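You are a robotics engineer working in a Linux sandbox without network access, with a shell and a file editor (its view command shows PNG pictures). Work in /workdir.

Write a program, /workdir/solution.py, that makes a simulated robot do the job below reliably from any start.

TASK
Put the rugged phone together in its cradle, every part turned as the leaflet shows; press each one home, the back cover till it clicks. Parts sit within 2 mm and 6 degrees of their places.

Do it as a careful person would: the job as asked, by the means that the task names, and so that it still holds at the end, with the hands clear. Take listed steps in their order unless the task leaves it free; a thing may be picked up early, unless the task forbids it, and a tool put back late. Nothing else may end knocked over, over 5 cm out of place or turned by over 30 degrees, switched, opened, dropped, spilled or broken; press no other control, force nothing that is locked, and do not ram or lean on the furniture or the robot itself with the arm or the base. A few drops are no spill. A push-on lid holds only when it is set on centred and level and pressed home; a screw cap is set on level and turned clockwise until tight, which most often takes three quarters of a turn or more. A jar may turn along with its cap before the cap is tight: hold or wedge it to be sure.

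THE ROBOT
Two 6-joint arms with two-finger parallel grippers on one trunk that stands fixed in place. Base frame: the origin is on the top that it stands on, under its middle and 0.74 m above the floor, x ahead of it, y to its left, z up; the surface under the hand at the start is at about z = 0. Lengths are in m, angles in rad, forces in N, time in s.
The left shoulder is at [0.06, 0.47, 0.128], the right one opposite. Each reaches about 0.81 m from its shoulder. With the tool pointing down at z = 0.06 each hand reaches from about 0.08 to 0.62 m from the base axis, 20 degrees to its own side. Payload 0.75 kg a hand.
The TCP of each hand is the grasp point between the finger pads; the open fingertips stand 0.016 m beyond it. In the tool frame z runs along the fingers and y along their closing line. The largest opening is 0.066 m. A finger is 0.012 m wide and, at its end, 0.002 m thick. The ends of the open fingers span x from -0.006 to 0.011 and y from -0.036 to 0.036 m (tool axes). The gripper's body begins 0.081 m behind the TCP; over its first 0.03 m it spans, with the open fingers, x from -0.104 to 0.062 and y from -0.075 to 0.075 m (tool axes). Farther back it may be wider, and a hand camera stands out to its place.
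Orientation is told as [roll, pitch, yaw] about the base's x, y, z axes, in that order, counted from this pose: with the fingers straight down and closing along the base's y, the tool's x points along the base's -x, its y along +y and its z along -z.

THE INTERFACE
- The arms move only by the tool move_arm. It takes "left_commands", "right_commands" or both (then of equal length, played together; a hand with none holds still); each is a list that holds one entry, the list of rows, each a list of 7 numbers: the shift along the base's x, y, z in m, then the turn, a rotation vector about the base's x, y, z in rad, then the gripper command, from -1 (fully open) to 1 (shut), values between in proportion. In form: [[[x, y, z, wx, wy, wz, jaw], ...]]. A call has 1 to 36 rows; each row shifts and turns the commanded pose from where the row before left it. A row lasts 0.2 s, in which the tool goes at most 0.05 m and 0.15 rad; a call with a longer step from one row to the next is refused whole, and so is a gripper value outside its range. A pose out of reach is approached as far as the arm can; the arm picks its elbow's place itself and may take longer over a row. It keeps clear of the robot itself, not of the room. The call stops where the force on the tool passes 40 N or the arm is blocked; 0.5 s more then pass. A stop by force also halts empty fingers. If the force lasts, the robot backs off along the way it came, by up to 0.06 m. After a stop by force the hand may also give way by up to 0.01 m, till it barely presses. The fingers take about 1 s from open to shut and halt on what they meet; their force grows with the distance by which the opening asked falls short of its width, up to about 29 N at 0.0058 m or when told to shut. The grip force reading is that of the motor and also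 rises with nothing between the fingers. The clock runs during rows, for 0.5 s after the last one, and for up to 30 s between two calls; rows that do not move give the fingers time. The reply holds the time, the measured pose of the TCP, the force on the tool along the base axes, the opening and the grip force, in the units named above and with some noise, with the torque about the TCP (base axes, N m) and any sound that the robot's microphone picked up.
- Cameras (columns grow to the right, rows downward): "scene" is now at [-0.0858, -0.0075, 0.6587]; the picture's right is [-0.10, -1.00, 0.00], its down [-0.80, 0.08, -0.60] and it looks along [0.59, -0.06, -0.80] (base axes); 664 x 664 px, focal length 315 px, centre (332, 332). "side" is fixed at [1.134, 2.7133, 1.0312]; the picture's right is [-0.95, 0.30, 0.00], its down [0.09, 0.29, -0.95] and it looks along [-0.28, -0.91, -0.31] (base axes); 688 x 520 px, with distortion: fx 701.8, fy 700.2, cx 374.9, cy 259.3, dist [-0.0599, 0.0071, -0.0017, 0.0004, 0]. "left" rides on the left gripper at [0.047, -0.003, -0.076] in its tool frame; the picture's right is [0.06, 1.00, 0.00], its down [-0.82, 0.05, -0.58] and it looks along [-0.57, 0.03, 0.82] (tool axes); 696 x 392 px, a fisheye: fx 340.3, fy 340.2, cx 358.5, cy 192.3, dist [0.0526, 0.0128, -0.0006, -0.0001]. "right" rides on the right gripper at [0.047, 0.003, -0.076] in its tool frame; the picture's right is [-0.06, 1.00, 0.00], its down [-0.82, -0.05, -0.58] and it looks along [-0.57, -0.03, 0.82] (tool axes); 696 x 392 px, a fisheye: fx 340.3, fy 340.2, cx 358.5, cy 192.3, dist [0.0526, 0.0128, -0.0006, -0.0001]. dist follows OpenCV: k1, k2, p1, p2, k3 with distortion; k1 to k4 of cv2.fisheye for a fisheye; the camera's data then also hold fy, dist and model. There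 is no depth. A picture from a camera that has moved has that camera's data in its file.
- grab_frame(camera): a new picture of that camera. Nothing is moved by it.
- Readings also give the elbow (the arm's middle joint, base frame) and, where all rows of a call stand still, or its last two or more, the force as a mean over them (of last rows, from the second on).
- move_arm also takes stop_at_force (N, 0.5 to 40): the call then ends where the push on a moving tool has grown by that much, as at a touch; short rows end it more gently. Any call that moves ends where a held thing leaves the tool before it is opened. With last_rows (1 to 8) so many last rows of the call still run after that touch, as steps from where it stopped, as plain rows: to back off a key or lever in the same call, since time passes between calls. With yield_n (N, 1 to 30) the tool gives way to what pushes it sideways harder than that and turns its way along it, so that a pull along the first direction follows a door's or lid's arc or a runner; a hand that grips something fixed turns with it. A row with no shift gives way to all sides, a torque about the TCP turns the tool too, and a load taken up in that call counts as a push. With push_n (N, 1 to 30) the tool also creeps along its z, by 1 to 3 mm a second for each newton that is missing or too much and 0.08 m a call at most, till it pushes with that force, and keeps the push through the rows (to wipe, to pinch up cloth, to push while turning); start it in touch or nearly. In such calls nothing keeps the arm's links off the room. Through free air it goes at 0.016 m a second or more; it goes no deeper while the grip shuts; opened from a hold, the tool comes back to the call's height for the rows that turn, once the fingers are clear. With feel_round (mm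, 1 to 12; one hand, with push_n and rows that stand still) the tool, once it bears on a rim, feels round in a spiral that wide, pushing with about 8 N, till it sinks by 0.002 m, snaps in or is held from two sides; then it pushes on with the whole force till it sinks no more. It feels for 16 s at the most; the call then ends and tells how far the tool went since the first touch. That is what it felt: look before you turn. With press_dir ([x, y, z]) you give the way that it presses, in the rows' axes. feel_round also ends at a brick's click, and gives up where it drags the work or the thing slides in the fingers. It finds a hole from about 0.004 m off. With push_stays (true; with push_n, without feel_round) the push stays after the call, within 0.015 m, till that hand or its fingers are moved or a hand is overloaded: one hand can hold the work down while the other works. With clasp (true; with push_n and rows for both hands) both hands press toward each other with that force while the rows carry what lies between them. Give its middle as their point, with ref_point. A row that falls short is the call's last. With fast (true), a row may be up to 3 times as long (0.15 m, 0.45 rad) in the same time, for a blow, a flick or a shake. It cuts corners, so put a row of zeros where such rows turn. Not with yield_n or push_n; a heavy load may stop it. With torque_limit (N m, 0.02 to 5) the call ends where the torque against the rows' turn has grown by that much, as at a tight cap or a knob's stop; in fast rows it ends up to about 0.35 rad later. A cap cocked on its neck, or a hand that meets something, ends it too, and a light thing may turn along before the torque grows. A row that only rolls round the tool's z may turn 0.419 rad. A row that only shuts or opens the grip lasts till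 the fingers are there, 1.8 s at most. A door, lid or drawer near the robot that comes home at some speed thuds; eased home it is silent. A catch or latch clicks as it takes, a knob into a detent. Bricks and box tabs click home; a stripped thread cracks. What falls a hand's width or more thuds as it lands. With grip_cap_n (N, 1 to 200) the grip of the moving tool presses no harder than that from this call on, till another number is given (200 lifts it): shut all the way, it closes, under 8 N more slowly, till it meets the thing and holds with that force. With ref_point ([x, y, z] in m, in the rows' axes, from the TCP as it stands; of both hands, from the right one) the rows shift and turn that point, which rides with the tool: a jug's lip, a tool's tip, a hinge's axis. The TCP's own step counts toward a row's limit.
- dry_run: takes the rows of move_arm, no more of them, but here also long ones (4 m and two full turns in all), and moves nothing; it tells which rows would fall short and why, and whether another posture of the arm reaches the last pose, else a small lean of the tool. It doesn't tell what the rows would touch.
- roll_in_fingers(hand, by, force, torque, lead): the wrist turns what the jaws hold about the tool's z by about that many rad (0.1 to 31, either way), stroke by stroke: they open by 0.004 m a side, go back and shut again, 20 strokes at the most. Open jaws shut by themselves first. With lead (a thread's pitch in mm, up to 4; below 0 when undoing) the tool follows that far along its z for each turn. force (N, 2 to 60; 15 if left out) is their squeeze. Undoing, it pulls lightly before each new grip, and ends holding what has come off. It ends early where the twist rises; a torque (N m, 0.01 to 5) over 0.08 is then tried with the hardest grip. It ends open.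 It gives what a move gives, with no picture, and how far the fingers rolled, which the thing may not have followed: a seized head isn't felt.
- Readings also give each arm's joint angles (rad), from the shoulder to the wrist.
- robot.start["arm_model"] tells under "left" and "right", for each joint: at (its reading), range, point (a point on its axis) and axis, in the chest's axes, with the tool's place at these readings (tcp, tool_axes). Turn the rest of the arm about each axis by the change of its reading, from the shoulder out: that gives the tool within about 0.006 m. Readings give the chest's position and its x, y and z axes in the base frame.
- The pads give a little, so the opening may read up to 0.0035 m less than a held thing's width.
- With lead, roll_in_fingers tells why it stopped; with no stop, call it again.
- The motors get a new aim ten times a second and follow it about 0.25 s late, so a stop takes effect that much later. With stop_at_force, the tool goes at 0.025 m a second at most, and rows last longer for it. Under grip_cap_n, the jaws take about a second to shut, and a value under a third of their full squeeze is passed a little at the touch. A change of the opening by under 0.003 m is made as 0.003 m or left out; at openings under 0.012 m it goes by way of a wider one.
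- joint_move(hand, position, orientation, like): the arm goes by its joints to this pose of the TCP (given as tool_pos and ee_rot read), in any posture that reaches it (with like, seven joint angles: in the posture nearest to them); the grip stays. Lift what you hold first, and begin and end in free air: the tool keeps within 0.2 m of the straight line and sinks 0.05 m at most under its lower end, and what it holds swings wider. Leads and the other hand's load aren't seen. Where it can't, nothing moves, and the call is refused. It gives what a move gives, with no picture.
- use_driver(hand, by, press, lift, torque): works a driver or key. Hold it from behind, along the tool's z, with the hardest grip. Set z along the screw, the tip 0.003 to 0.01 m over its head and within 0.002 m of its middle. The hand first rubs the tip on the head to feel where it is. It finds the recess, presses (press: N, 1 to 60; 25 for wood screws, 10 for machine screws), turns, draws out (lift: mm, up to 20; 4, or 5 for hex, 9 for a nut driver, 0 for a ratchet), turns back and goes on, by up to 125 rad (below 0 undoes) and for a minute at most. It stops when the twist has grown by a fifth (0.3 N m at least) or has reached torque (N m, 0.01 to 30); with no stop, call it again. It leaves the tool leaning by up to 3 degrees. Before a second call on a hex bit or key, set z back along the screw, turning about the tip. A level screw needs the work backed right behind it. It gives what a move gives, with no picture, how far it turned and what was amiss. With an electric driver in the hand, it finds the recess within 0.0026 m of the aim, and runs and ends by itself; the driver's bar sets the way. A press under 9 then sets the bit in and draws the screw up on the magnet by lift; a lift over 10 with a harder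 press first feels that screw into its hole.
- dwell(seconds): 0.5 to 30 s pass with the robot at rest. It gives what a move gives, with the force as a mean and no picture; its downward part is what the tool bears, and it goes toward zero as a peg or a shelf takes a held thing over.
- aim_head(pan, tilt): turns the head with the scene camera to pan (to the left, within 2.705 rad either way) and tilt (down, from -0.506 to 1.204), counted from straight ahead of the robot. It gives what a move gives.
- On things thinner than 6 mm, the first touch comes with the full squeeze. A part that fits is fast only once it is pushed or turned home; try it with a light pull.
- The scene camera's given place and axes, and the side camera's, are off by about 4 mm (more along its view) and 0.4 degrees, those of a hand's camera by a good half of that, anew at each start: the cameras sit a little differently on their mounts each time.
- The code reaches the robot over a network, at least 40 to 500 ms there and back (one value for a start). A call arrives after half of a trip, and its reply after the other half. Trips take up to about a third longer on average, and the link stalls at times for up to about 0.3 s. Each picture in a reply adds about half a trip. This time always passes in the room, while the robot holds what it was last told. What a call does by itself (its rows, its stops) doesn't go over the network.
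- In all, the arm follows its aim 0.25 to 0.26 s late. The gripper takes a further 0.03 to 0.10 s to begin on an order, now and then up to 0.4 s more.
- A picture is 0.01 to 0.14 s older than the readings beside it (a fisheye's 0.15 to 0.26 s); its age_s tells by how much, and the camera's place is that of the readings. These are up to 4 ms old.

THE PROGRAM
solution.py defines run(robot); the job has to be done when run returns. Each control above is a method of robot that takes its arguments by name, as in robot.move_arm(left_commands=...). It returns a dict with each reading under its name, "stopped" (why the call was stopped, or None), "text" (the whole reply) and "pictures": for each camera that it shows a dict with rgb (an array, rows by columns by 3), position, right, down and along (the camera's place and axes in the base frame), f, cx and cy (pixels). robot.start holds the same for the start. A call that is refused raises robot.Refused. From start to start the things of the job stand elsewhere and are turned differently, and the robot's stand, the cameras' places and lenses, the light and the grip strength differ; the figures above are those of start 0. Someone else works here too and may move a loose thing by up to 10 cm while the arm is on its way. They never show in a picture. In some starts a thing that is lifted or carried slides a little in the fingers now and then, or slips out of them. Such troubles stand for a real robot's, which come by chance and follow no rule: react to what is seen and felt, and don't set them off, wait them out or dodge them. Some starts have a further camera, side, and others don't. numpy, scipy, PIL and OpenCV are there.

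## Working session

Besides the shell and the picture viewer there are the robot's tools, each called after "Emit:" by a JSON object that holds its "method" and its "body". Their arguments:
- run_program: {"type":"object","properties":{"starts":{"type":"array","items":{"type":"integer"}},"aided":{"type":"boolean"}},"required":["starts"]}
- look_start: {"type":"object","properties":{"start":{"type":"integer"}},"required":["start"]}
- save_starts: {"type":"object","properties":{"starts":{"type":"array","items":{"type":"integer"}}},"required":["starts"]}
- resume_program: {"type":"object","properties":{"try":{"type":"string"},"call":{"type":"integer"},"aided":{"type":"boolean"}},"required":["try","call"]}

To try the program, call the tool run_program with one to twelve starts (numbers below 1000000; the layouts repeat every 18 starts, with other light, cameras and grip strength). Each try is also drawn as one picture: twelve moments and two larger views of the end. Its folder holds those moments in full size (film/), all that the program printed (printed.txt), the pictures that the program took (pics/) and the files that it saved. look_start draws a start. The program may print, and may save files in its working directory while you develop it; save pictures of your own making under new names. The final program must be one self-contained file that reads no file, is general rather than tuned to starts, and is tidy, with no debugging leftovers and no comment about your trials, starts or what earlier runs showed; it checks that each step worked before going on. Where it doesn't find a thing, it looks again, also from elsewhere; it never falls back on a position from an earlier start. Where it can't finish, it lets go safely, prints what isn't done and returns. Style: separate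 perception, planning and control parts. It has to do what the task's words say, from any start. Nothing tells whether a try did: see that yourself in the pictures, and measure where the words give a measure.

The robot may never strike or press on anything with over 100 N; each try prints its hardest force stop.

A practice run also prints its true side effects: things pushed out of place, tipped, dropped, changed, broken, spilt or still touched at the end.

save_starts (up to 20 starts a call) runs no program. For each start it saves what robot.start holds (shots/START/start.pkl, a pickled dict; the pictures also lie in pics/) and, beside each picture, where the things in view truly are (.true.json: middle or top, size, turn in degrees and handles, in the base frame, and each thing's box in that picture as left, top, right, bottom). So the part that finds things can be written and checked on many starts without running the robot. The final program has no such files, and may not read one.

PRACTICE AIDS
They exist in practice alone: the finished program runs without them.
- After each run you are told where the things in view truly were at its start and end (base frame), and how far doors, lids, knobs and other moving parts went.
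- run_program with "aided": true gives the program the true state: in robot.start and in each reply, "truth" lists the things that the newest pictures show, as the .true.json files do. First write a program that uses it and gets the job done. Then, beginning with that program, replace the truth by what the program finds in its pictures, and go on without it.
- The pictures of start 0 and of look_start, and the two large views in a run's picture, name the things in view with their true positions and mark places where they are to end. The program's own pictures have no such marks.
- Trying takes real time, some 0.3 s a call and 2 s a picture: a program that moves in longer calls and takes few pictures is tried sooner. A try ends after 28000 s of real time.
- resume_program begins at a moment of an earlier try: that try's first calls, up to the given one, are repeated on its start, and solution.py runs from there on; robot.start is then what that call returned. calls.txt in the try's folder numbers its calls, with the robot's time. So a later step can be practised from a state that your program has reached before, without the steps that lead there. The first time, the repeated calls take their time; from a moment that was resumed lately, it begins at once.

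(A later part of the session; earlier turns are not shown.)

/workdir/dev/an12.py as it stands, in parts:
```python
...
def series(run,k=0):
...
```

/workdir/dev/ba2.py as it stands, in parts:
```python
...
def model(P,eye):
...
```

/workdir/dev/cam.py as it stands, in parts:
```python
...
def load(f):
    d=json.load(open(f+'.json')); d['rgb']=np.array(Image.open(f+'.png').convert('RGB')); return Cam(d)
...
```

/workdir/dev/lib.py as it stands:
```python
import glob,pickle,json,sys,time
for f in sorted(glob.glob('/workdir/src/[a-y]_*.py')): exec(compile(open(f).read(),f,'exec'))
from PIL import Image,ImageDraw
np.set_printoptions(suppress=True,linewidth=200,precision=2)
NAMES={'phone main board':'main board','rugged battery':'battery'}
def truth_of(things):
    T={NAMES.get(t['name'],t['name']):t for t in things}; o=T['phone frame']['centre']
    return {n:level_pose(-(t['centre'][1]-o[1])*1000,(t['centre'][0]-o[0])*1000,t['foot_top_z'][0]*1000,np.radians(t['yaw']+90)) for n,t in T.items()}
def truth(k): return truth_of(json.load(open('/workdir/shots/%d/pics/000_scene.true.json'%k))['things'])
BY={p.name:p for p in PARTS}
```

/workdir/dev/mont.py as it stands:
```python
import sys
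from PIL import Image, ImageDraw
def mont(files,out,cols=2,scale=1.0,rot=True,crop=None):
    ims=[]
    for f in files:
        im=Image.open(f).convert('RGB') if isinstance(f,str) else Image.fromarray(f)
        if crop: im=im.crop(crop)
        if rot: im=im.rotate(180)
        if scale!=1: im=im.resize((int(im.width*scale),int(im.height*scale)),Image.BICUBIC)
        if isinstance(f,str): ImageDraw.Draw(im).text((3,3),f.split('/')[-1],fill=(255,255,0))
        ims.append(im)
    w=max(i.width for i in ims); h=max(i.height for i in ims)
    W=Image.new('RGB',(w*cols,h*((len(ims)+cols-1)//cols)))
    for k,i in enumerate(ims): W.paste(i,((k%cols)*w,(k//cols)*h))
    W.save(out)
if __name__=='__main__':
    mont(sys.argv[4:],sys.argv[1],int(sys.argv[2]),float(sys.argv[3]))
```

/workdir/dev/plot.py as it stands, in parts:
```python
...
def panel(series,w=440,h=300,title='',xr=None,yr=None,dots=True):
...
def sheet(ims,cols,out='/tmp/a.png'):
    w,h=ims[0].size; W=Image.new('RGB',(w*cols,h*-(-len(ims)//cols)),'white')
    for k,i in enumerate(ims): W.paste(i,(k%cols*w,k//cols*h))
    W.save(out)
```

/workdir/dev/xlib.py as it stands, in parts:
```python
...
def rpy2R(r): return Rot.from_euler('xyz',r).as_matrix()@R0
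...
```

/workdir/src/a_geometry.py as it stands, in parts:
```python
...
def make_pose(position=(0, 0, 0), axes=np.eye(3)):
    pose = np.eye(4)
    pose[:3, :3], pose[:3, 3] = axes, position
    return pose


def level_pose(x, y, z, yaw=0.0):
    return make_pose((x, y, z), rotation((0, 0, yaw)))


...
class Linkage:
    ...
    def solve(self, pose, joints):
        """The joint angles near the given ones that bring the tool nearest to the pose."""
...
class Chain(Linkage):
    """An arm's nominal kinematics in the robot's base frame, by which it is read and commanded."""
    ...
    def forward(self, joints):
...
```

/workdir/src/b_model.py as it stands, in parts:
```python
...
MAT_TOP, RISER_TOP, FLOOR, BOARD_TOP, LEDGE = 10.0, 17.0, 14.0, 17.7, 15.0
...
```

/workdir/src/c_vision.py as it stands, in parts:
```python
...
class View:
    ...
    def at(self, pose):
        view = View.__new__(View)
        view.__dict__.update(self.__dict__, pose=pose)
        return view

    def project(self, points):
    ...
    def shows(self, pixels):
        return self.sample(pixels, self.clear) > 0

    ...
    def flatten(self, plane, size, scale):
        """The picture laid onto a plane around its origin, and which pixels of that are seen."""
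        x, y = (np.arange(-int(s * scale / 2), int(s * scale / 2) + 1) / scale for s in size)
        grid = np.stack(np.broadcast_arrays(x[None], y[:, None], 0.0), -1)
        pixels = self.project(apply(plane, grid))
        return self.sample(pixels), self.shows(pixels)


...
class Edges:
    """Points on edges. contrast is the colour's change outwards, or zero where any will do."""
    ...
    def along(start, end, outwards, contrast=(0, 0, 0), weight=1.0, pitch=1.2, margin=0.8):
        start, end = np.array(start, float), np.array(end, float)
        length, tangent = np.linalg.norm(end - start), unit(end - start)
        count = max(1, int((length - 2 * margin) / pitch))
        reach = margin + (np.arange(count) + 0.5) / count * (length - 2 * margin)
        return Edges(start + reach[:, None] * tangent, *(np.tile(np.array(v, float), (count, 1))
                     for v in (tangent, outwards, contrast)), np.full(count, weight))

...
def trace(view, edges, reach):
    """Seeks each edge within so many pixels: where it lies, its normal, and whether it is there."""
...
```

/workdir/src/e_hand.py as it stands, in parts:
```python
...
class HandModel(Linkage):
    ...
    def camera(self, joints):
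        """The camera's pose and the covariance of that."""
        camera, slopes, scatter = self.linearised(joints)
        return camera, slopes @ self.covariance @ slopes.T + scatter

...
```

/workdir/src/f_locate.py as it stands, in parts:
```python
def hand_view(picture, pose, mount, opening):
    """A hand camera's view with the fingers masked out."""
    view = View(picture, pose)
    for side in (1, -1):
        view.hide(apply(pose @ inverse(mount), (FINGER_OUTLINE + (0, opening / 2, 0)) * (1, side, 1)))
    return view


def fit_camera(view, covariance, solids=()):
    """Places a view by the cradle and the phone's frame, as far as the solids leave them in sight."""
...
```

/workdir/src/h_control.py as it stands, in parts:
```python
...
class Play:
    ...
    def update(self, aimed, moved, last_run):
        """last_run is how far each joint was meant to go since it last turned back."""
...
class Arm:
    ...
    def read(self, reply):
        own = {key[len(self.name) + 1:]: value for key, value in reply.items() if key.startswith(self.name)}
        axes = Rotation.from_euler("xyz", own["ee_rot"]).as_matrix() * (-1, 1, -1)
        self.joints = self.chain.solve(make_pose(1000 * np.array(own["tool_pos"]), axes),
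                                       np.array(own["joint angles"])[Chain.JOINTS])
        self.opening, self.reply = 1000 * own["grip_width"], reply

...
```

View /tmp/a.png

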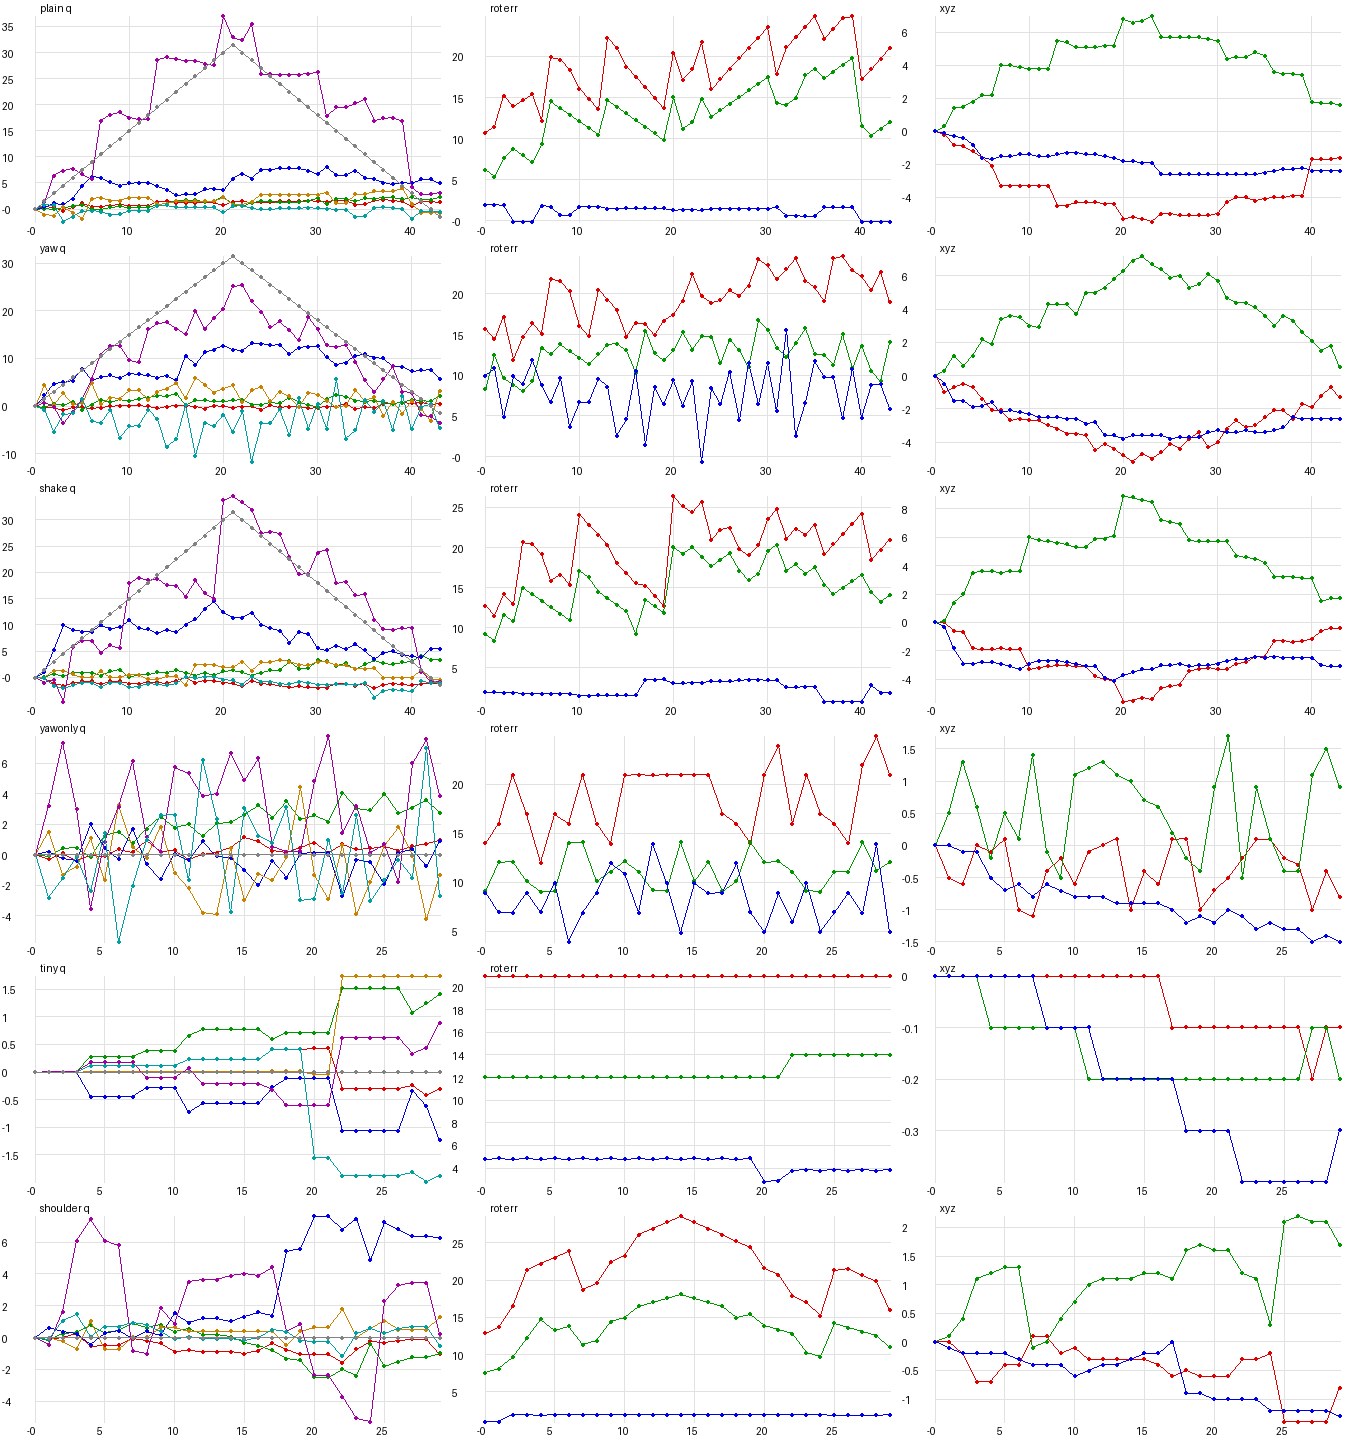

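```bash
cd /workdir/dev
cat >> lib.py <<'EOF'
import types
def load_cp(path):
    m=sys.modules['sol']=types.ModuleType('sol'); m.__dict__.update(globals())
    m.Spy=type('Spy',(),{})
    return pickle.load(open(path,'rb'))
def views_of(run,cp,calls=None,first=0):
    """hand views of a logged run, placed with the checkpoint's calibration"""
    job=load_cp(run+'/'+cp)[0]; L=pickle.load(open(run+'/log.pkl','rb')); A={a.name:a for a in job.arms}; out={}
    for n,(name,kw,rep) in enumerate(L,first+1):
        if name=='move_arm':
            for a in A.values(): a.read(rep)
        elif name=='grab_frame' and kw['camera'] in A and (calls is None or n in calls):
            a=A[kw['camera']]; pose,cov=a.model.camera(a.joints)
            out[n]=(hand_view(rep['pictures'][a.name],pose,a.model.mount,a.opening),cov,a.tips,a.opening)
    return job,out
EOF
cat > t5.py <<'EOF'
from lib import *
from mont import mont
job,V=views_of('../runs/013_start0','cp52.pkl',[11,13,15,36,38,40])
ims=[]
for n,(v,cov,T,o) in V.items():
    v=v.at(fit_camera(v,cov).pose); print(n,v.position)
    c=-55 if n<30 else 55
    im,seen=v.flatten(level_pose(c,0,FLOOR+2.2),(76,90),8); ims.append(np.clip(im[::-1]*1.5,0,255).astype(np.uint8))
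mont(ims,'/tmp/a.png',3,rot=False)
EOF
python3 t5.py
```

```text
11 [  4.22 -46.06 147.18]
13 [-64.9  -23.89 150.46]
15 [-83.53  -9.84 150.47]
36 [ -0.57 -49.18 149.9 ]
38 [ 67.95 -25.71 152.92]
40 [ 86.34  -4.7  155.21]
```

View /tmp/a.png

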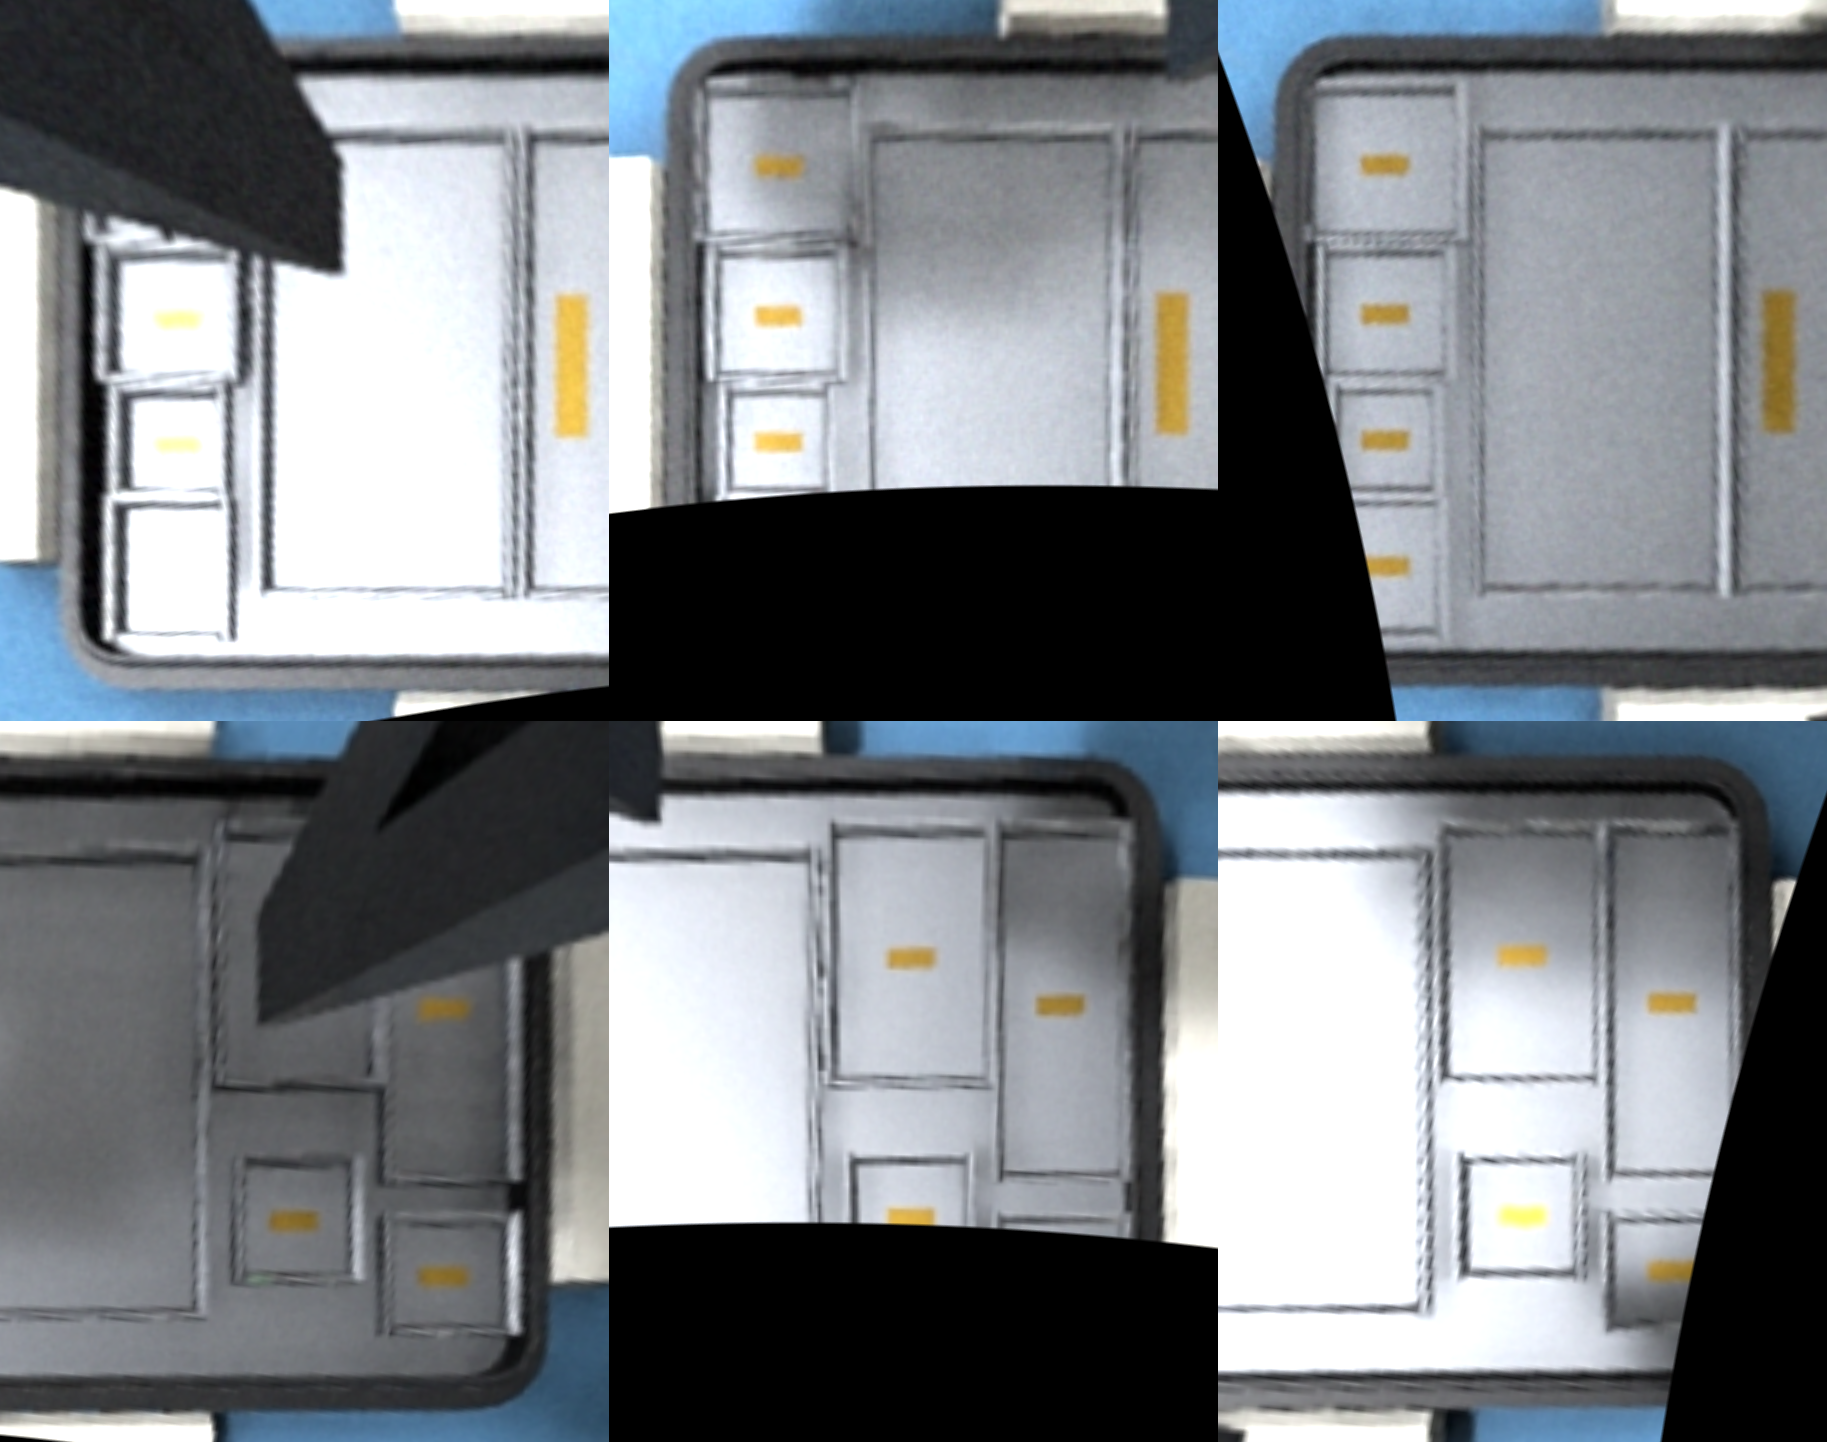

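```bash
cd /workdir/dev; cat > t6.py <<'EOF'
from lib import *
from mont import mont
job,V=views_of('../runs/013_start0','cp52.pkl',[9,11,13,15,18,20,34,36,38,40,43,45,71])
for n,(v,cov,T,o) in V.items():
    v=v.at(fit_camera(v,cov).pose); e=v.position; out=[]
    for side in (1,-1):
        E=Edges.along((-55,37.5*side,16),(40,37.5*side,16),(0,side,0),(-1,-1,-1),pitch=2); E=E[v.shows(v.project(E.points))]
        if len(E.points)<8: out.append(None); continue
        t,nr,f=trace(v,E,6); p=v.project(E.points); d=((v.project(E.points+E.outwards)-p)*nr).sum(1); y=37.5+((t-p)*nr).sum(1)/d
        out.append('side %d slant %.2f y@16 %.2f sd %.2f n %d'%(side,(37.5-side*e[1])/(e[2]-16),np.median(y[f]),1.5*np.median(abs(y[f]-np.median(y[f]))),f.sum()))
    for side in (1,-1):
        E=Edges.along((83*side,-30,16),(83*side,30,16),(side,0,0),(-1,-1,-1),pitch=2); E=E[v.shows(v.project(E.points))]
        if len(E.points)<8: out.append(None); continue
        t,nr,f=trace(v,E,6); p=v.project(E.points); d=((v.project(E.points+E.outwards)-p)*nr).sum(1); y=83+((t-p)*nr).sum(1)/d
        out.append('end %d slant %.2f x@16 %.2f sd %.2f n %d'%(side,(83-side*e[0])/(e[2]-16),np.median(y[f]),1.5*np.median(abs(y[f]-np.median(y[f]))),f.sum()))
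    print(n,e,[o for o in out if o])
EOF
python3 t6.py
```

```text
9 [  4.96 -60.18 208.82] ['side 1 slant 0.51 y@16 35.86 sd 0.13 n 46', 'side -1 slant -0.12 y@16 36.95 sd 0.10 n 46', 'end 1 slant 0.40 x@16 82.23 sd 0.13 n 28', 'end -1 slant 0.46 x@16 80.61 sd 0.92 n 29']
11 [  4.22 -46.06 147.18] ['side 1 slant 0.64 y@16 35.60 sd 0.09 n 46', 'side -1 slant -0.07 y@16 36.76 sd 0.07 n 27', 'end 1 slant 0.60 x@16 82.17 sd 0.14 n 25', 'end -1 slant 0.66 x@16 81.33 sd 1.60 n 23']
13 [-64.9  -23.89 150.46] ['side 1 slant 0.46 y@16 35.82 sd 0.09 n 36', 'end 1 slant 1.10 x@16 82.59 sd 0.09 n 27', 'end -1 slant 0.13 x@16 81.33 sd 0.42 n 23']
15 [-83.53  -9.84 150.47] ['side 1 slant 0.35 y@16 36.07 sd 0.06 n 46', 'side -1 slant 0.21 y@16 36.25 sd 0.09 n 46', 'end 1 slant 1.24 x@16 82.54 sd 0.08 n 29', 'end -1 slant -0.00 x@16 80.87 sd 0.07 n 8']
18 [-22.78 -14.63 151.77] ['side 1 slant 0.38 y@16 35.94 sd 0.04 n 13', 'side -1 slant 0.17 y@16 36.40 sd 0.02 n 8', 'end -1 slant 0.44 x@16 81.27 sd 1.67 n 29']
20 [-162.09 -102.13  267.46] ['side -1 slant -0.26 y@16 36.63 sd 0.13 n 46', 'end 1 slant 0.97 x@16 82.49 sd 0.08 n 29', 'end -1 slant -0.31 x@16 81.75 sd 0.08 n 13']
34 [-12.54 -57.22 208.93] ['side 1 slant 0.49 y@16 35.82 sd 0.11 n 46', 'side -1 slant -0.10 y@16 36.85 sd 0.05 n 31', 'end 1 slant 0.50 x@16 82.23 sd 0.09 n 24', 'end -1 slant 0.37 x@16 81.03 sd 1.25 n 29']
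36 [ -0.57 -49.18 149.9 ] ['side 1 slant 0.65 y@16 35.52 sd 0.12 n 43', 'side -1 slant -0.09 y@16 36.77 sd 0.08 n 46', 'end 1 slant 0.62 x@16 82.24 sd 0.08 n 21', 'end -1 slant 0.62 x@16 81.09 sd 1.52 n 22']
38 [ 67.95 -25.71 152.92] ['side 1 slant 0.46 y@16 35.88 sd 0.10 n 32', 'end 1 slant 0.11 x@16 82.17 sd 0.16 n 24', 'end -1 slant 1.10 x@16 81.26 sd 1.73 n 28']
40 [ 86.34  -4.7  155.21] ['side 1 slant 0.30 y@16 36.18 sd 0.04 n 46', 'side -1 slant 0.24 y@16 36.31 sd 0.05 n 46', 'end 1 slant -0.02 x@16 82.15 sd 0.04 n 10', 'end -1 slant 1.22 x@16 81.32 sd 1.24 n 29']
43 [ 21.07 -18.43 154.71] ['end 1 slant 0.45 x@16 82.03 sd 0.03 n 29']
45 [ 164.12 -104.51  271.85] ['side -1 slant -0.26 y@16 36.70 sd 0.06 n 46', 'end 1 slant -0.32 x@16 81.52 sd 0.20 n 10', 'end -1 slant 0.97 x@16 80.42 sd 1.27 n 29']
71 [-38.75 -46.34 117.38] ['side 1 slant 0.83 y@16 36.97 sd 0.48 n 13', 'side -1 slant -0.09 y@16 36.73 sd 0.05 n 46', 'end 1 slant 1.20 x@16 82.46 sd 0.14 n 24', 'end -1 slant 0.44 x@16 80.96 sd 0.11 n 6']
```

```bash
cd /workdir/dev; cat > an17.py <<'EOF'
from an12 import *
from plot import *
st=pickle.load(open('../shots/0/start.pkl','rb')); CH={h:Chain(st['arm_model'][h],np.array(st['chest position'])) for h in('left','right')}
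ims=[]
for hand in ('left','right'):
  rows=[]
  for run in ('008','011','012'):
    S=[s for s in series('../runs/%s_start0'%run) if s[0]==hand]
    for p,s in zip(S,S[1:]):
        q=s[3]; _,ax,pt=CH[hand].forward(q); hd=lambda a,b: np.linalg.norm((pt[a]-pt[1])[:2])-np.linalg.norm((pt[b]-pt[1])[:2])
        rows.append((hd(2,1),hd(4,2),(s[2]-q)*1000,(q-p[3])*1000))
  for j in range(6):
    R=[r for r in rows if abs(r[3][j])>25]; A=np.array([[1,r[0]/1000,r[1]/1000,np.sign(r[3][j])] for r in R]); y=np.array([r[2][j] for r in R])
    c=np.linalg.lstsq(A,y,rcond=None)[0]; print(hand,j,len(R),c,'rms',(y-A@c).std().round(2),'const',(y-A[:,[0,3]]@np.linalg.lstsq(A[:,[0,3]],y,rcond=None)[0]).std().round(2))
    if j in(1,2,4): ims.append(panel([(A[A[:,3]==k][:,1]+A[A[:,3]==k][:,2],y[A[:,3]==k]) for k in(1,-1)],dots='only',title='%s %d'%(hand,j)))
sheet(ims,3)
print(CH['left'].points,CH['left'].axes,CH['left'].tool,CH['left'].limits)
EOF
python3 an17.py
```

```text
left 0 32 [  -9.8   -9.2   40.6    3.3] rms 5.93 const 5.95
left 1 43 [  10.9  -44.0    0.4   11.4] rms 6.55 const 7.11
left 2 63 [  37.3  -94.0 -131.0    7.5] rms 12.12 const 13.86
left 3 12 [ 546.4  -44.4 -1841.3    1.7] rms 8.72 const 13.04
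left 4 65 [ -95.1   49.6  310.4    1.8] rms 13.37 const 14.61
left 5 35 [ -48.6   26.7  152.5   -0.0] rms 9.42 const 9.87
right 0 31 [-135.9   -1.0  463.8    5.5] rms 5.09 const 5.92
right 1 46 [  -9.7  -65.2   67.7    5.5] rms 31.89 const 32.23
right 2 65 [ 161.0 -152.2 -494.7   -5.4] rms 58.86 const 60.32
right 3 13 [ 318.6   79.0 -1093.1    0.8] rms 10.52 const 12.56
right 4 65 [-191.8   60.3  613.6   -5.0] rms 32.79 const 33.74
right 5 37 [-286.3   14.1  954.6    1.9] rms 6.87 const 9.39
[[  60.1  470.1   80.2]
 [  60.1  470.1  128.2]
 [ 137.9  374.4  408.1]
 [ 261.3  222.4  448.8]
 [ 323.1  146.4  469.1]
 [ 321.6  148.2  364.4]] [[   0.0    0.0   -1.0]
 [   0.8    0.6    0.0]
 [   0.8    0.6    0.0]
 [  -0.6    0.8   -0.2]
 [   0.8    0.6   -0.0]
 [   0.0   -0.0    1.0]] [[  -1.0    0.0   -0.0  320.3]
 [   0.0    1.0    0.0  149.8]
 [   0.0    0.0   -1.0  269.4]
 [   0.0    0.0    0.0    1.0]] [[  -3.1    3.1]
 [  -1.8    1.2]
 [   0.0    3.1]
 [  -3.1    3.1]
 [  -1.8    2.2]
 [  -3.1    3.1]]
```

View /tmp/a.png

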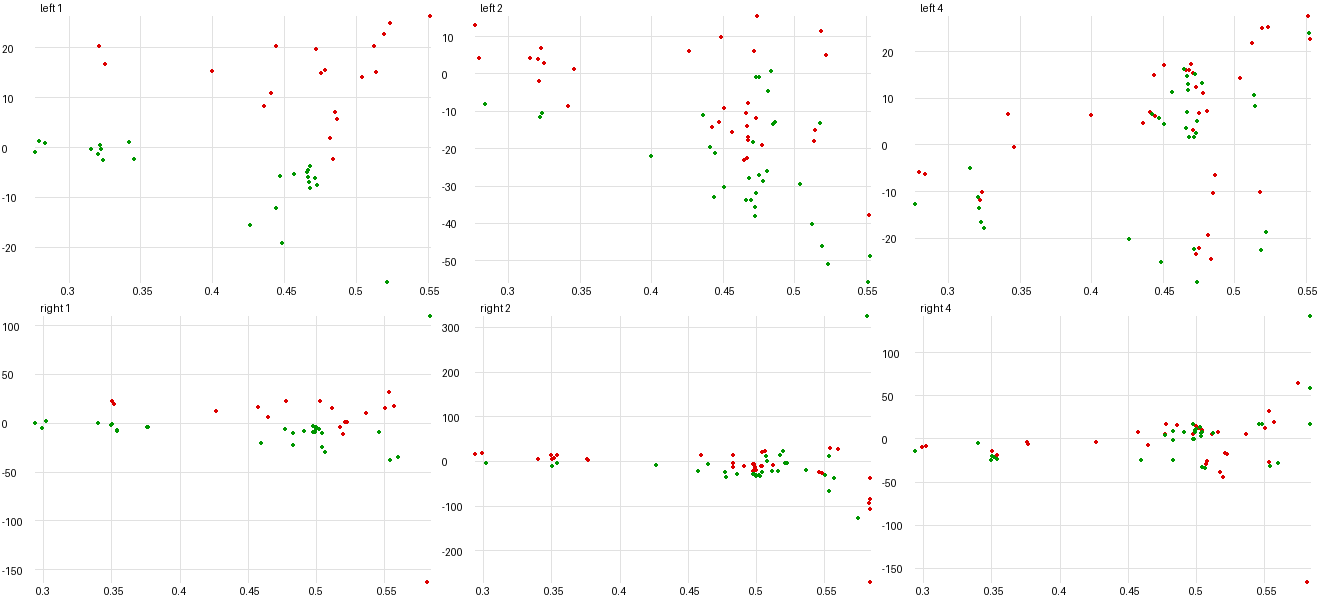

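```bash
cd /workdir/dev; cat > an17.py <<'EOF'
from an12 import *
from plot import *
from scipy.optimize import least_squares
st=pickle.load(open('../shots/0/start.pkl','rb')); CH={h:Chain(st['arm_model'][h],np.array(st['chest position'])) for h in('left','right')}
ims=[]
for hand in ('left','right'):
  rows=[]; ch=CH[hand]
  for run in ('008','011','012'):
    S=[s for s in series('../runs/%s_start0'%run) if s[0]==hand]
    for p,s in zip(S,S[1:]):
        q=s[3]; T,ax,pt=ch.forward(q); hd=lambda a,b: np.linalg.norm((pt[a]-pt[1])[:2])-np.linalg.norm((pt[b]-pt[1])[:2])
        if hd(4,1)<560 and abs(q-p[3]).max()>0.025: rows.append((hd(2,1)/1000,hd(4,2)/1000,s[4],q,(q-p[3])*1000))
  R0=rpy2R(st[hand+'_ee_rot']); dR=R0.T@np.diag([-1.,1,-1])
  def lags(d): return np.array([(ch.solve(make_pose(r[2][:3,3]+d,r[2][:3,:3]@dR),r[3])-r[3])*1000 for r in rows])
  def fit(d,show=False):
    L=lags(d); res=[]
    for j in range(6):
        m=np.array([abs(r[4][j])>25 for r in rows]); A=np.array([[j in(1,2,4),r[0]*(j==1),r[1]*(j in(1,2)),np.sign(r[4][j])] for r in rows],float)[m]; y=L[m,j]
        c=np.linalg.lstsq(A,y,rcond=None)[0]; res.append(y-A@c)
        if show:
            print(hand,j,m.sum(),c,'rms',res[-1].std().round(2)); x=np.array([r[0]+r[1] for r in rows])[m]
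            if j in(1,2,4): ims.append(panel([(x[A[:,3]==k],y[A[:,3]==k]) for k in(1,-1)],dots='only',title='%s %d'%(hand,j)))
    return np.concatenate(res)
  d=least_squares(fit,np.array([0,0,8.]),diff_step=None,x_scale=1,loss='soft_l1',f_scale=3,jac=lambda d:np.array([(fit(d+e*.5)-fit(d))/.5 for e in np.eye(3)]).T).x; print(d); fit(d,True)
sheet(ims,3)
EOF
python3 an17.py
```

```text
[  -0.5    1.9    4.5]
left 0 32 [   0.0    0.0    0.0    4.3] rms 1.73
left 1 43 [  24.8  -54.6 -119.9   11.2] rms 2.68
left 2 63 [ -27.0    0.0  105.8    7.7] rms 4.53
left 3 12 [   0.0    0.0    0.0    0.7] rms 2.18
left 4 65 [ -11.9    0.0    0.0    2.4] rms 3.91
left 5 35 [   0.0    0.0    0.0    5.7] rms 3.08
[   1.2   -1.1    6.4]
right 0 30 [   0.0    0.0    0.0    6.9] rms 2.0
right 1 44 [  36.3  -79.0 -130.7   12.2] rms 3.66
right 2 58 [ -42.5    0.0  138.5    8.1] rms 6.62
right 3 13 [   0.0    0.0    0.0    1.1] rms 3.83
right 4 60 [  -7.7    0.0    0.0    0.9] rms 5.46
right 5 36 [   0.0    0.0    0.0    4.0] rms 4.07
```

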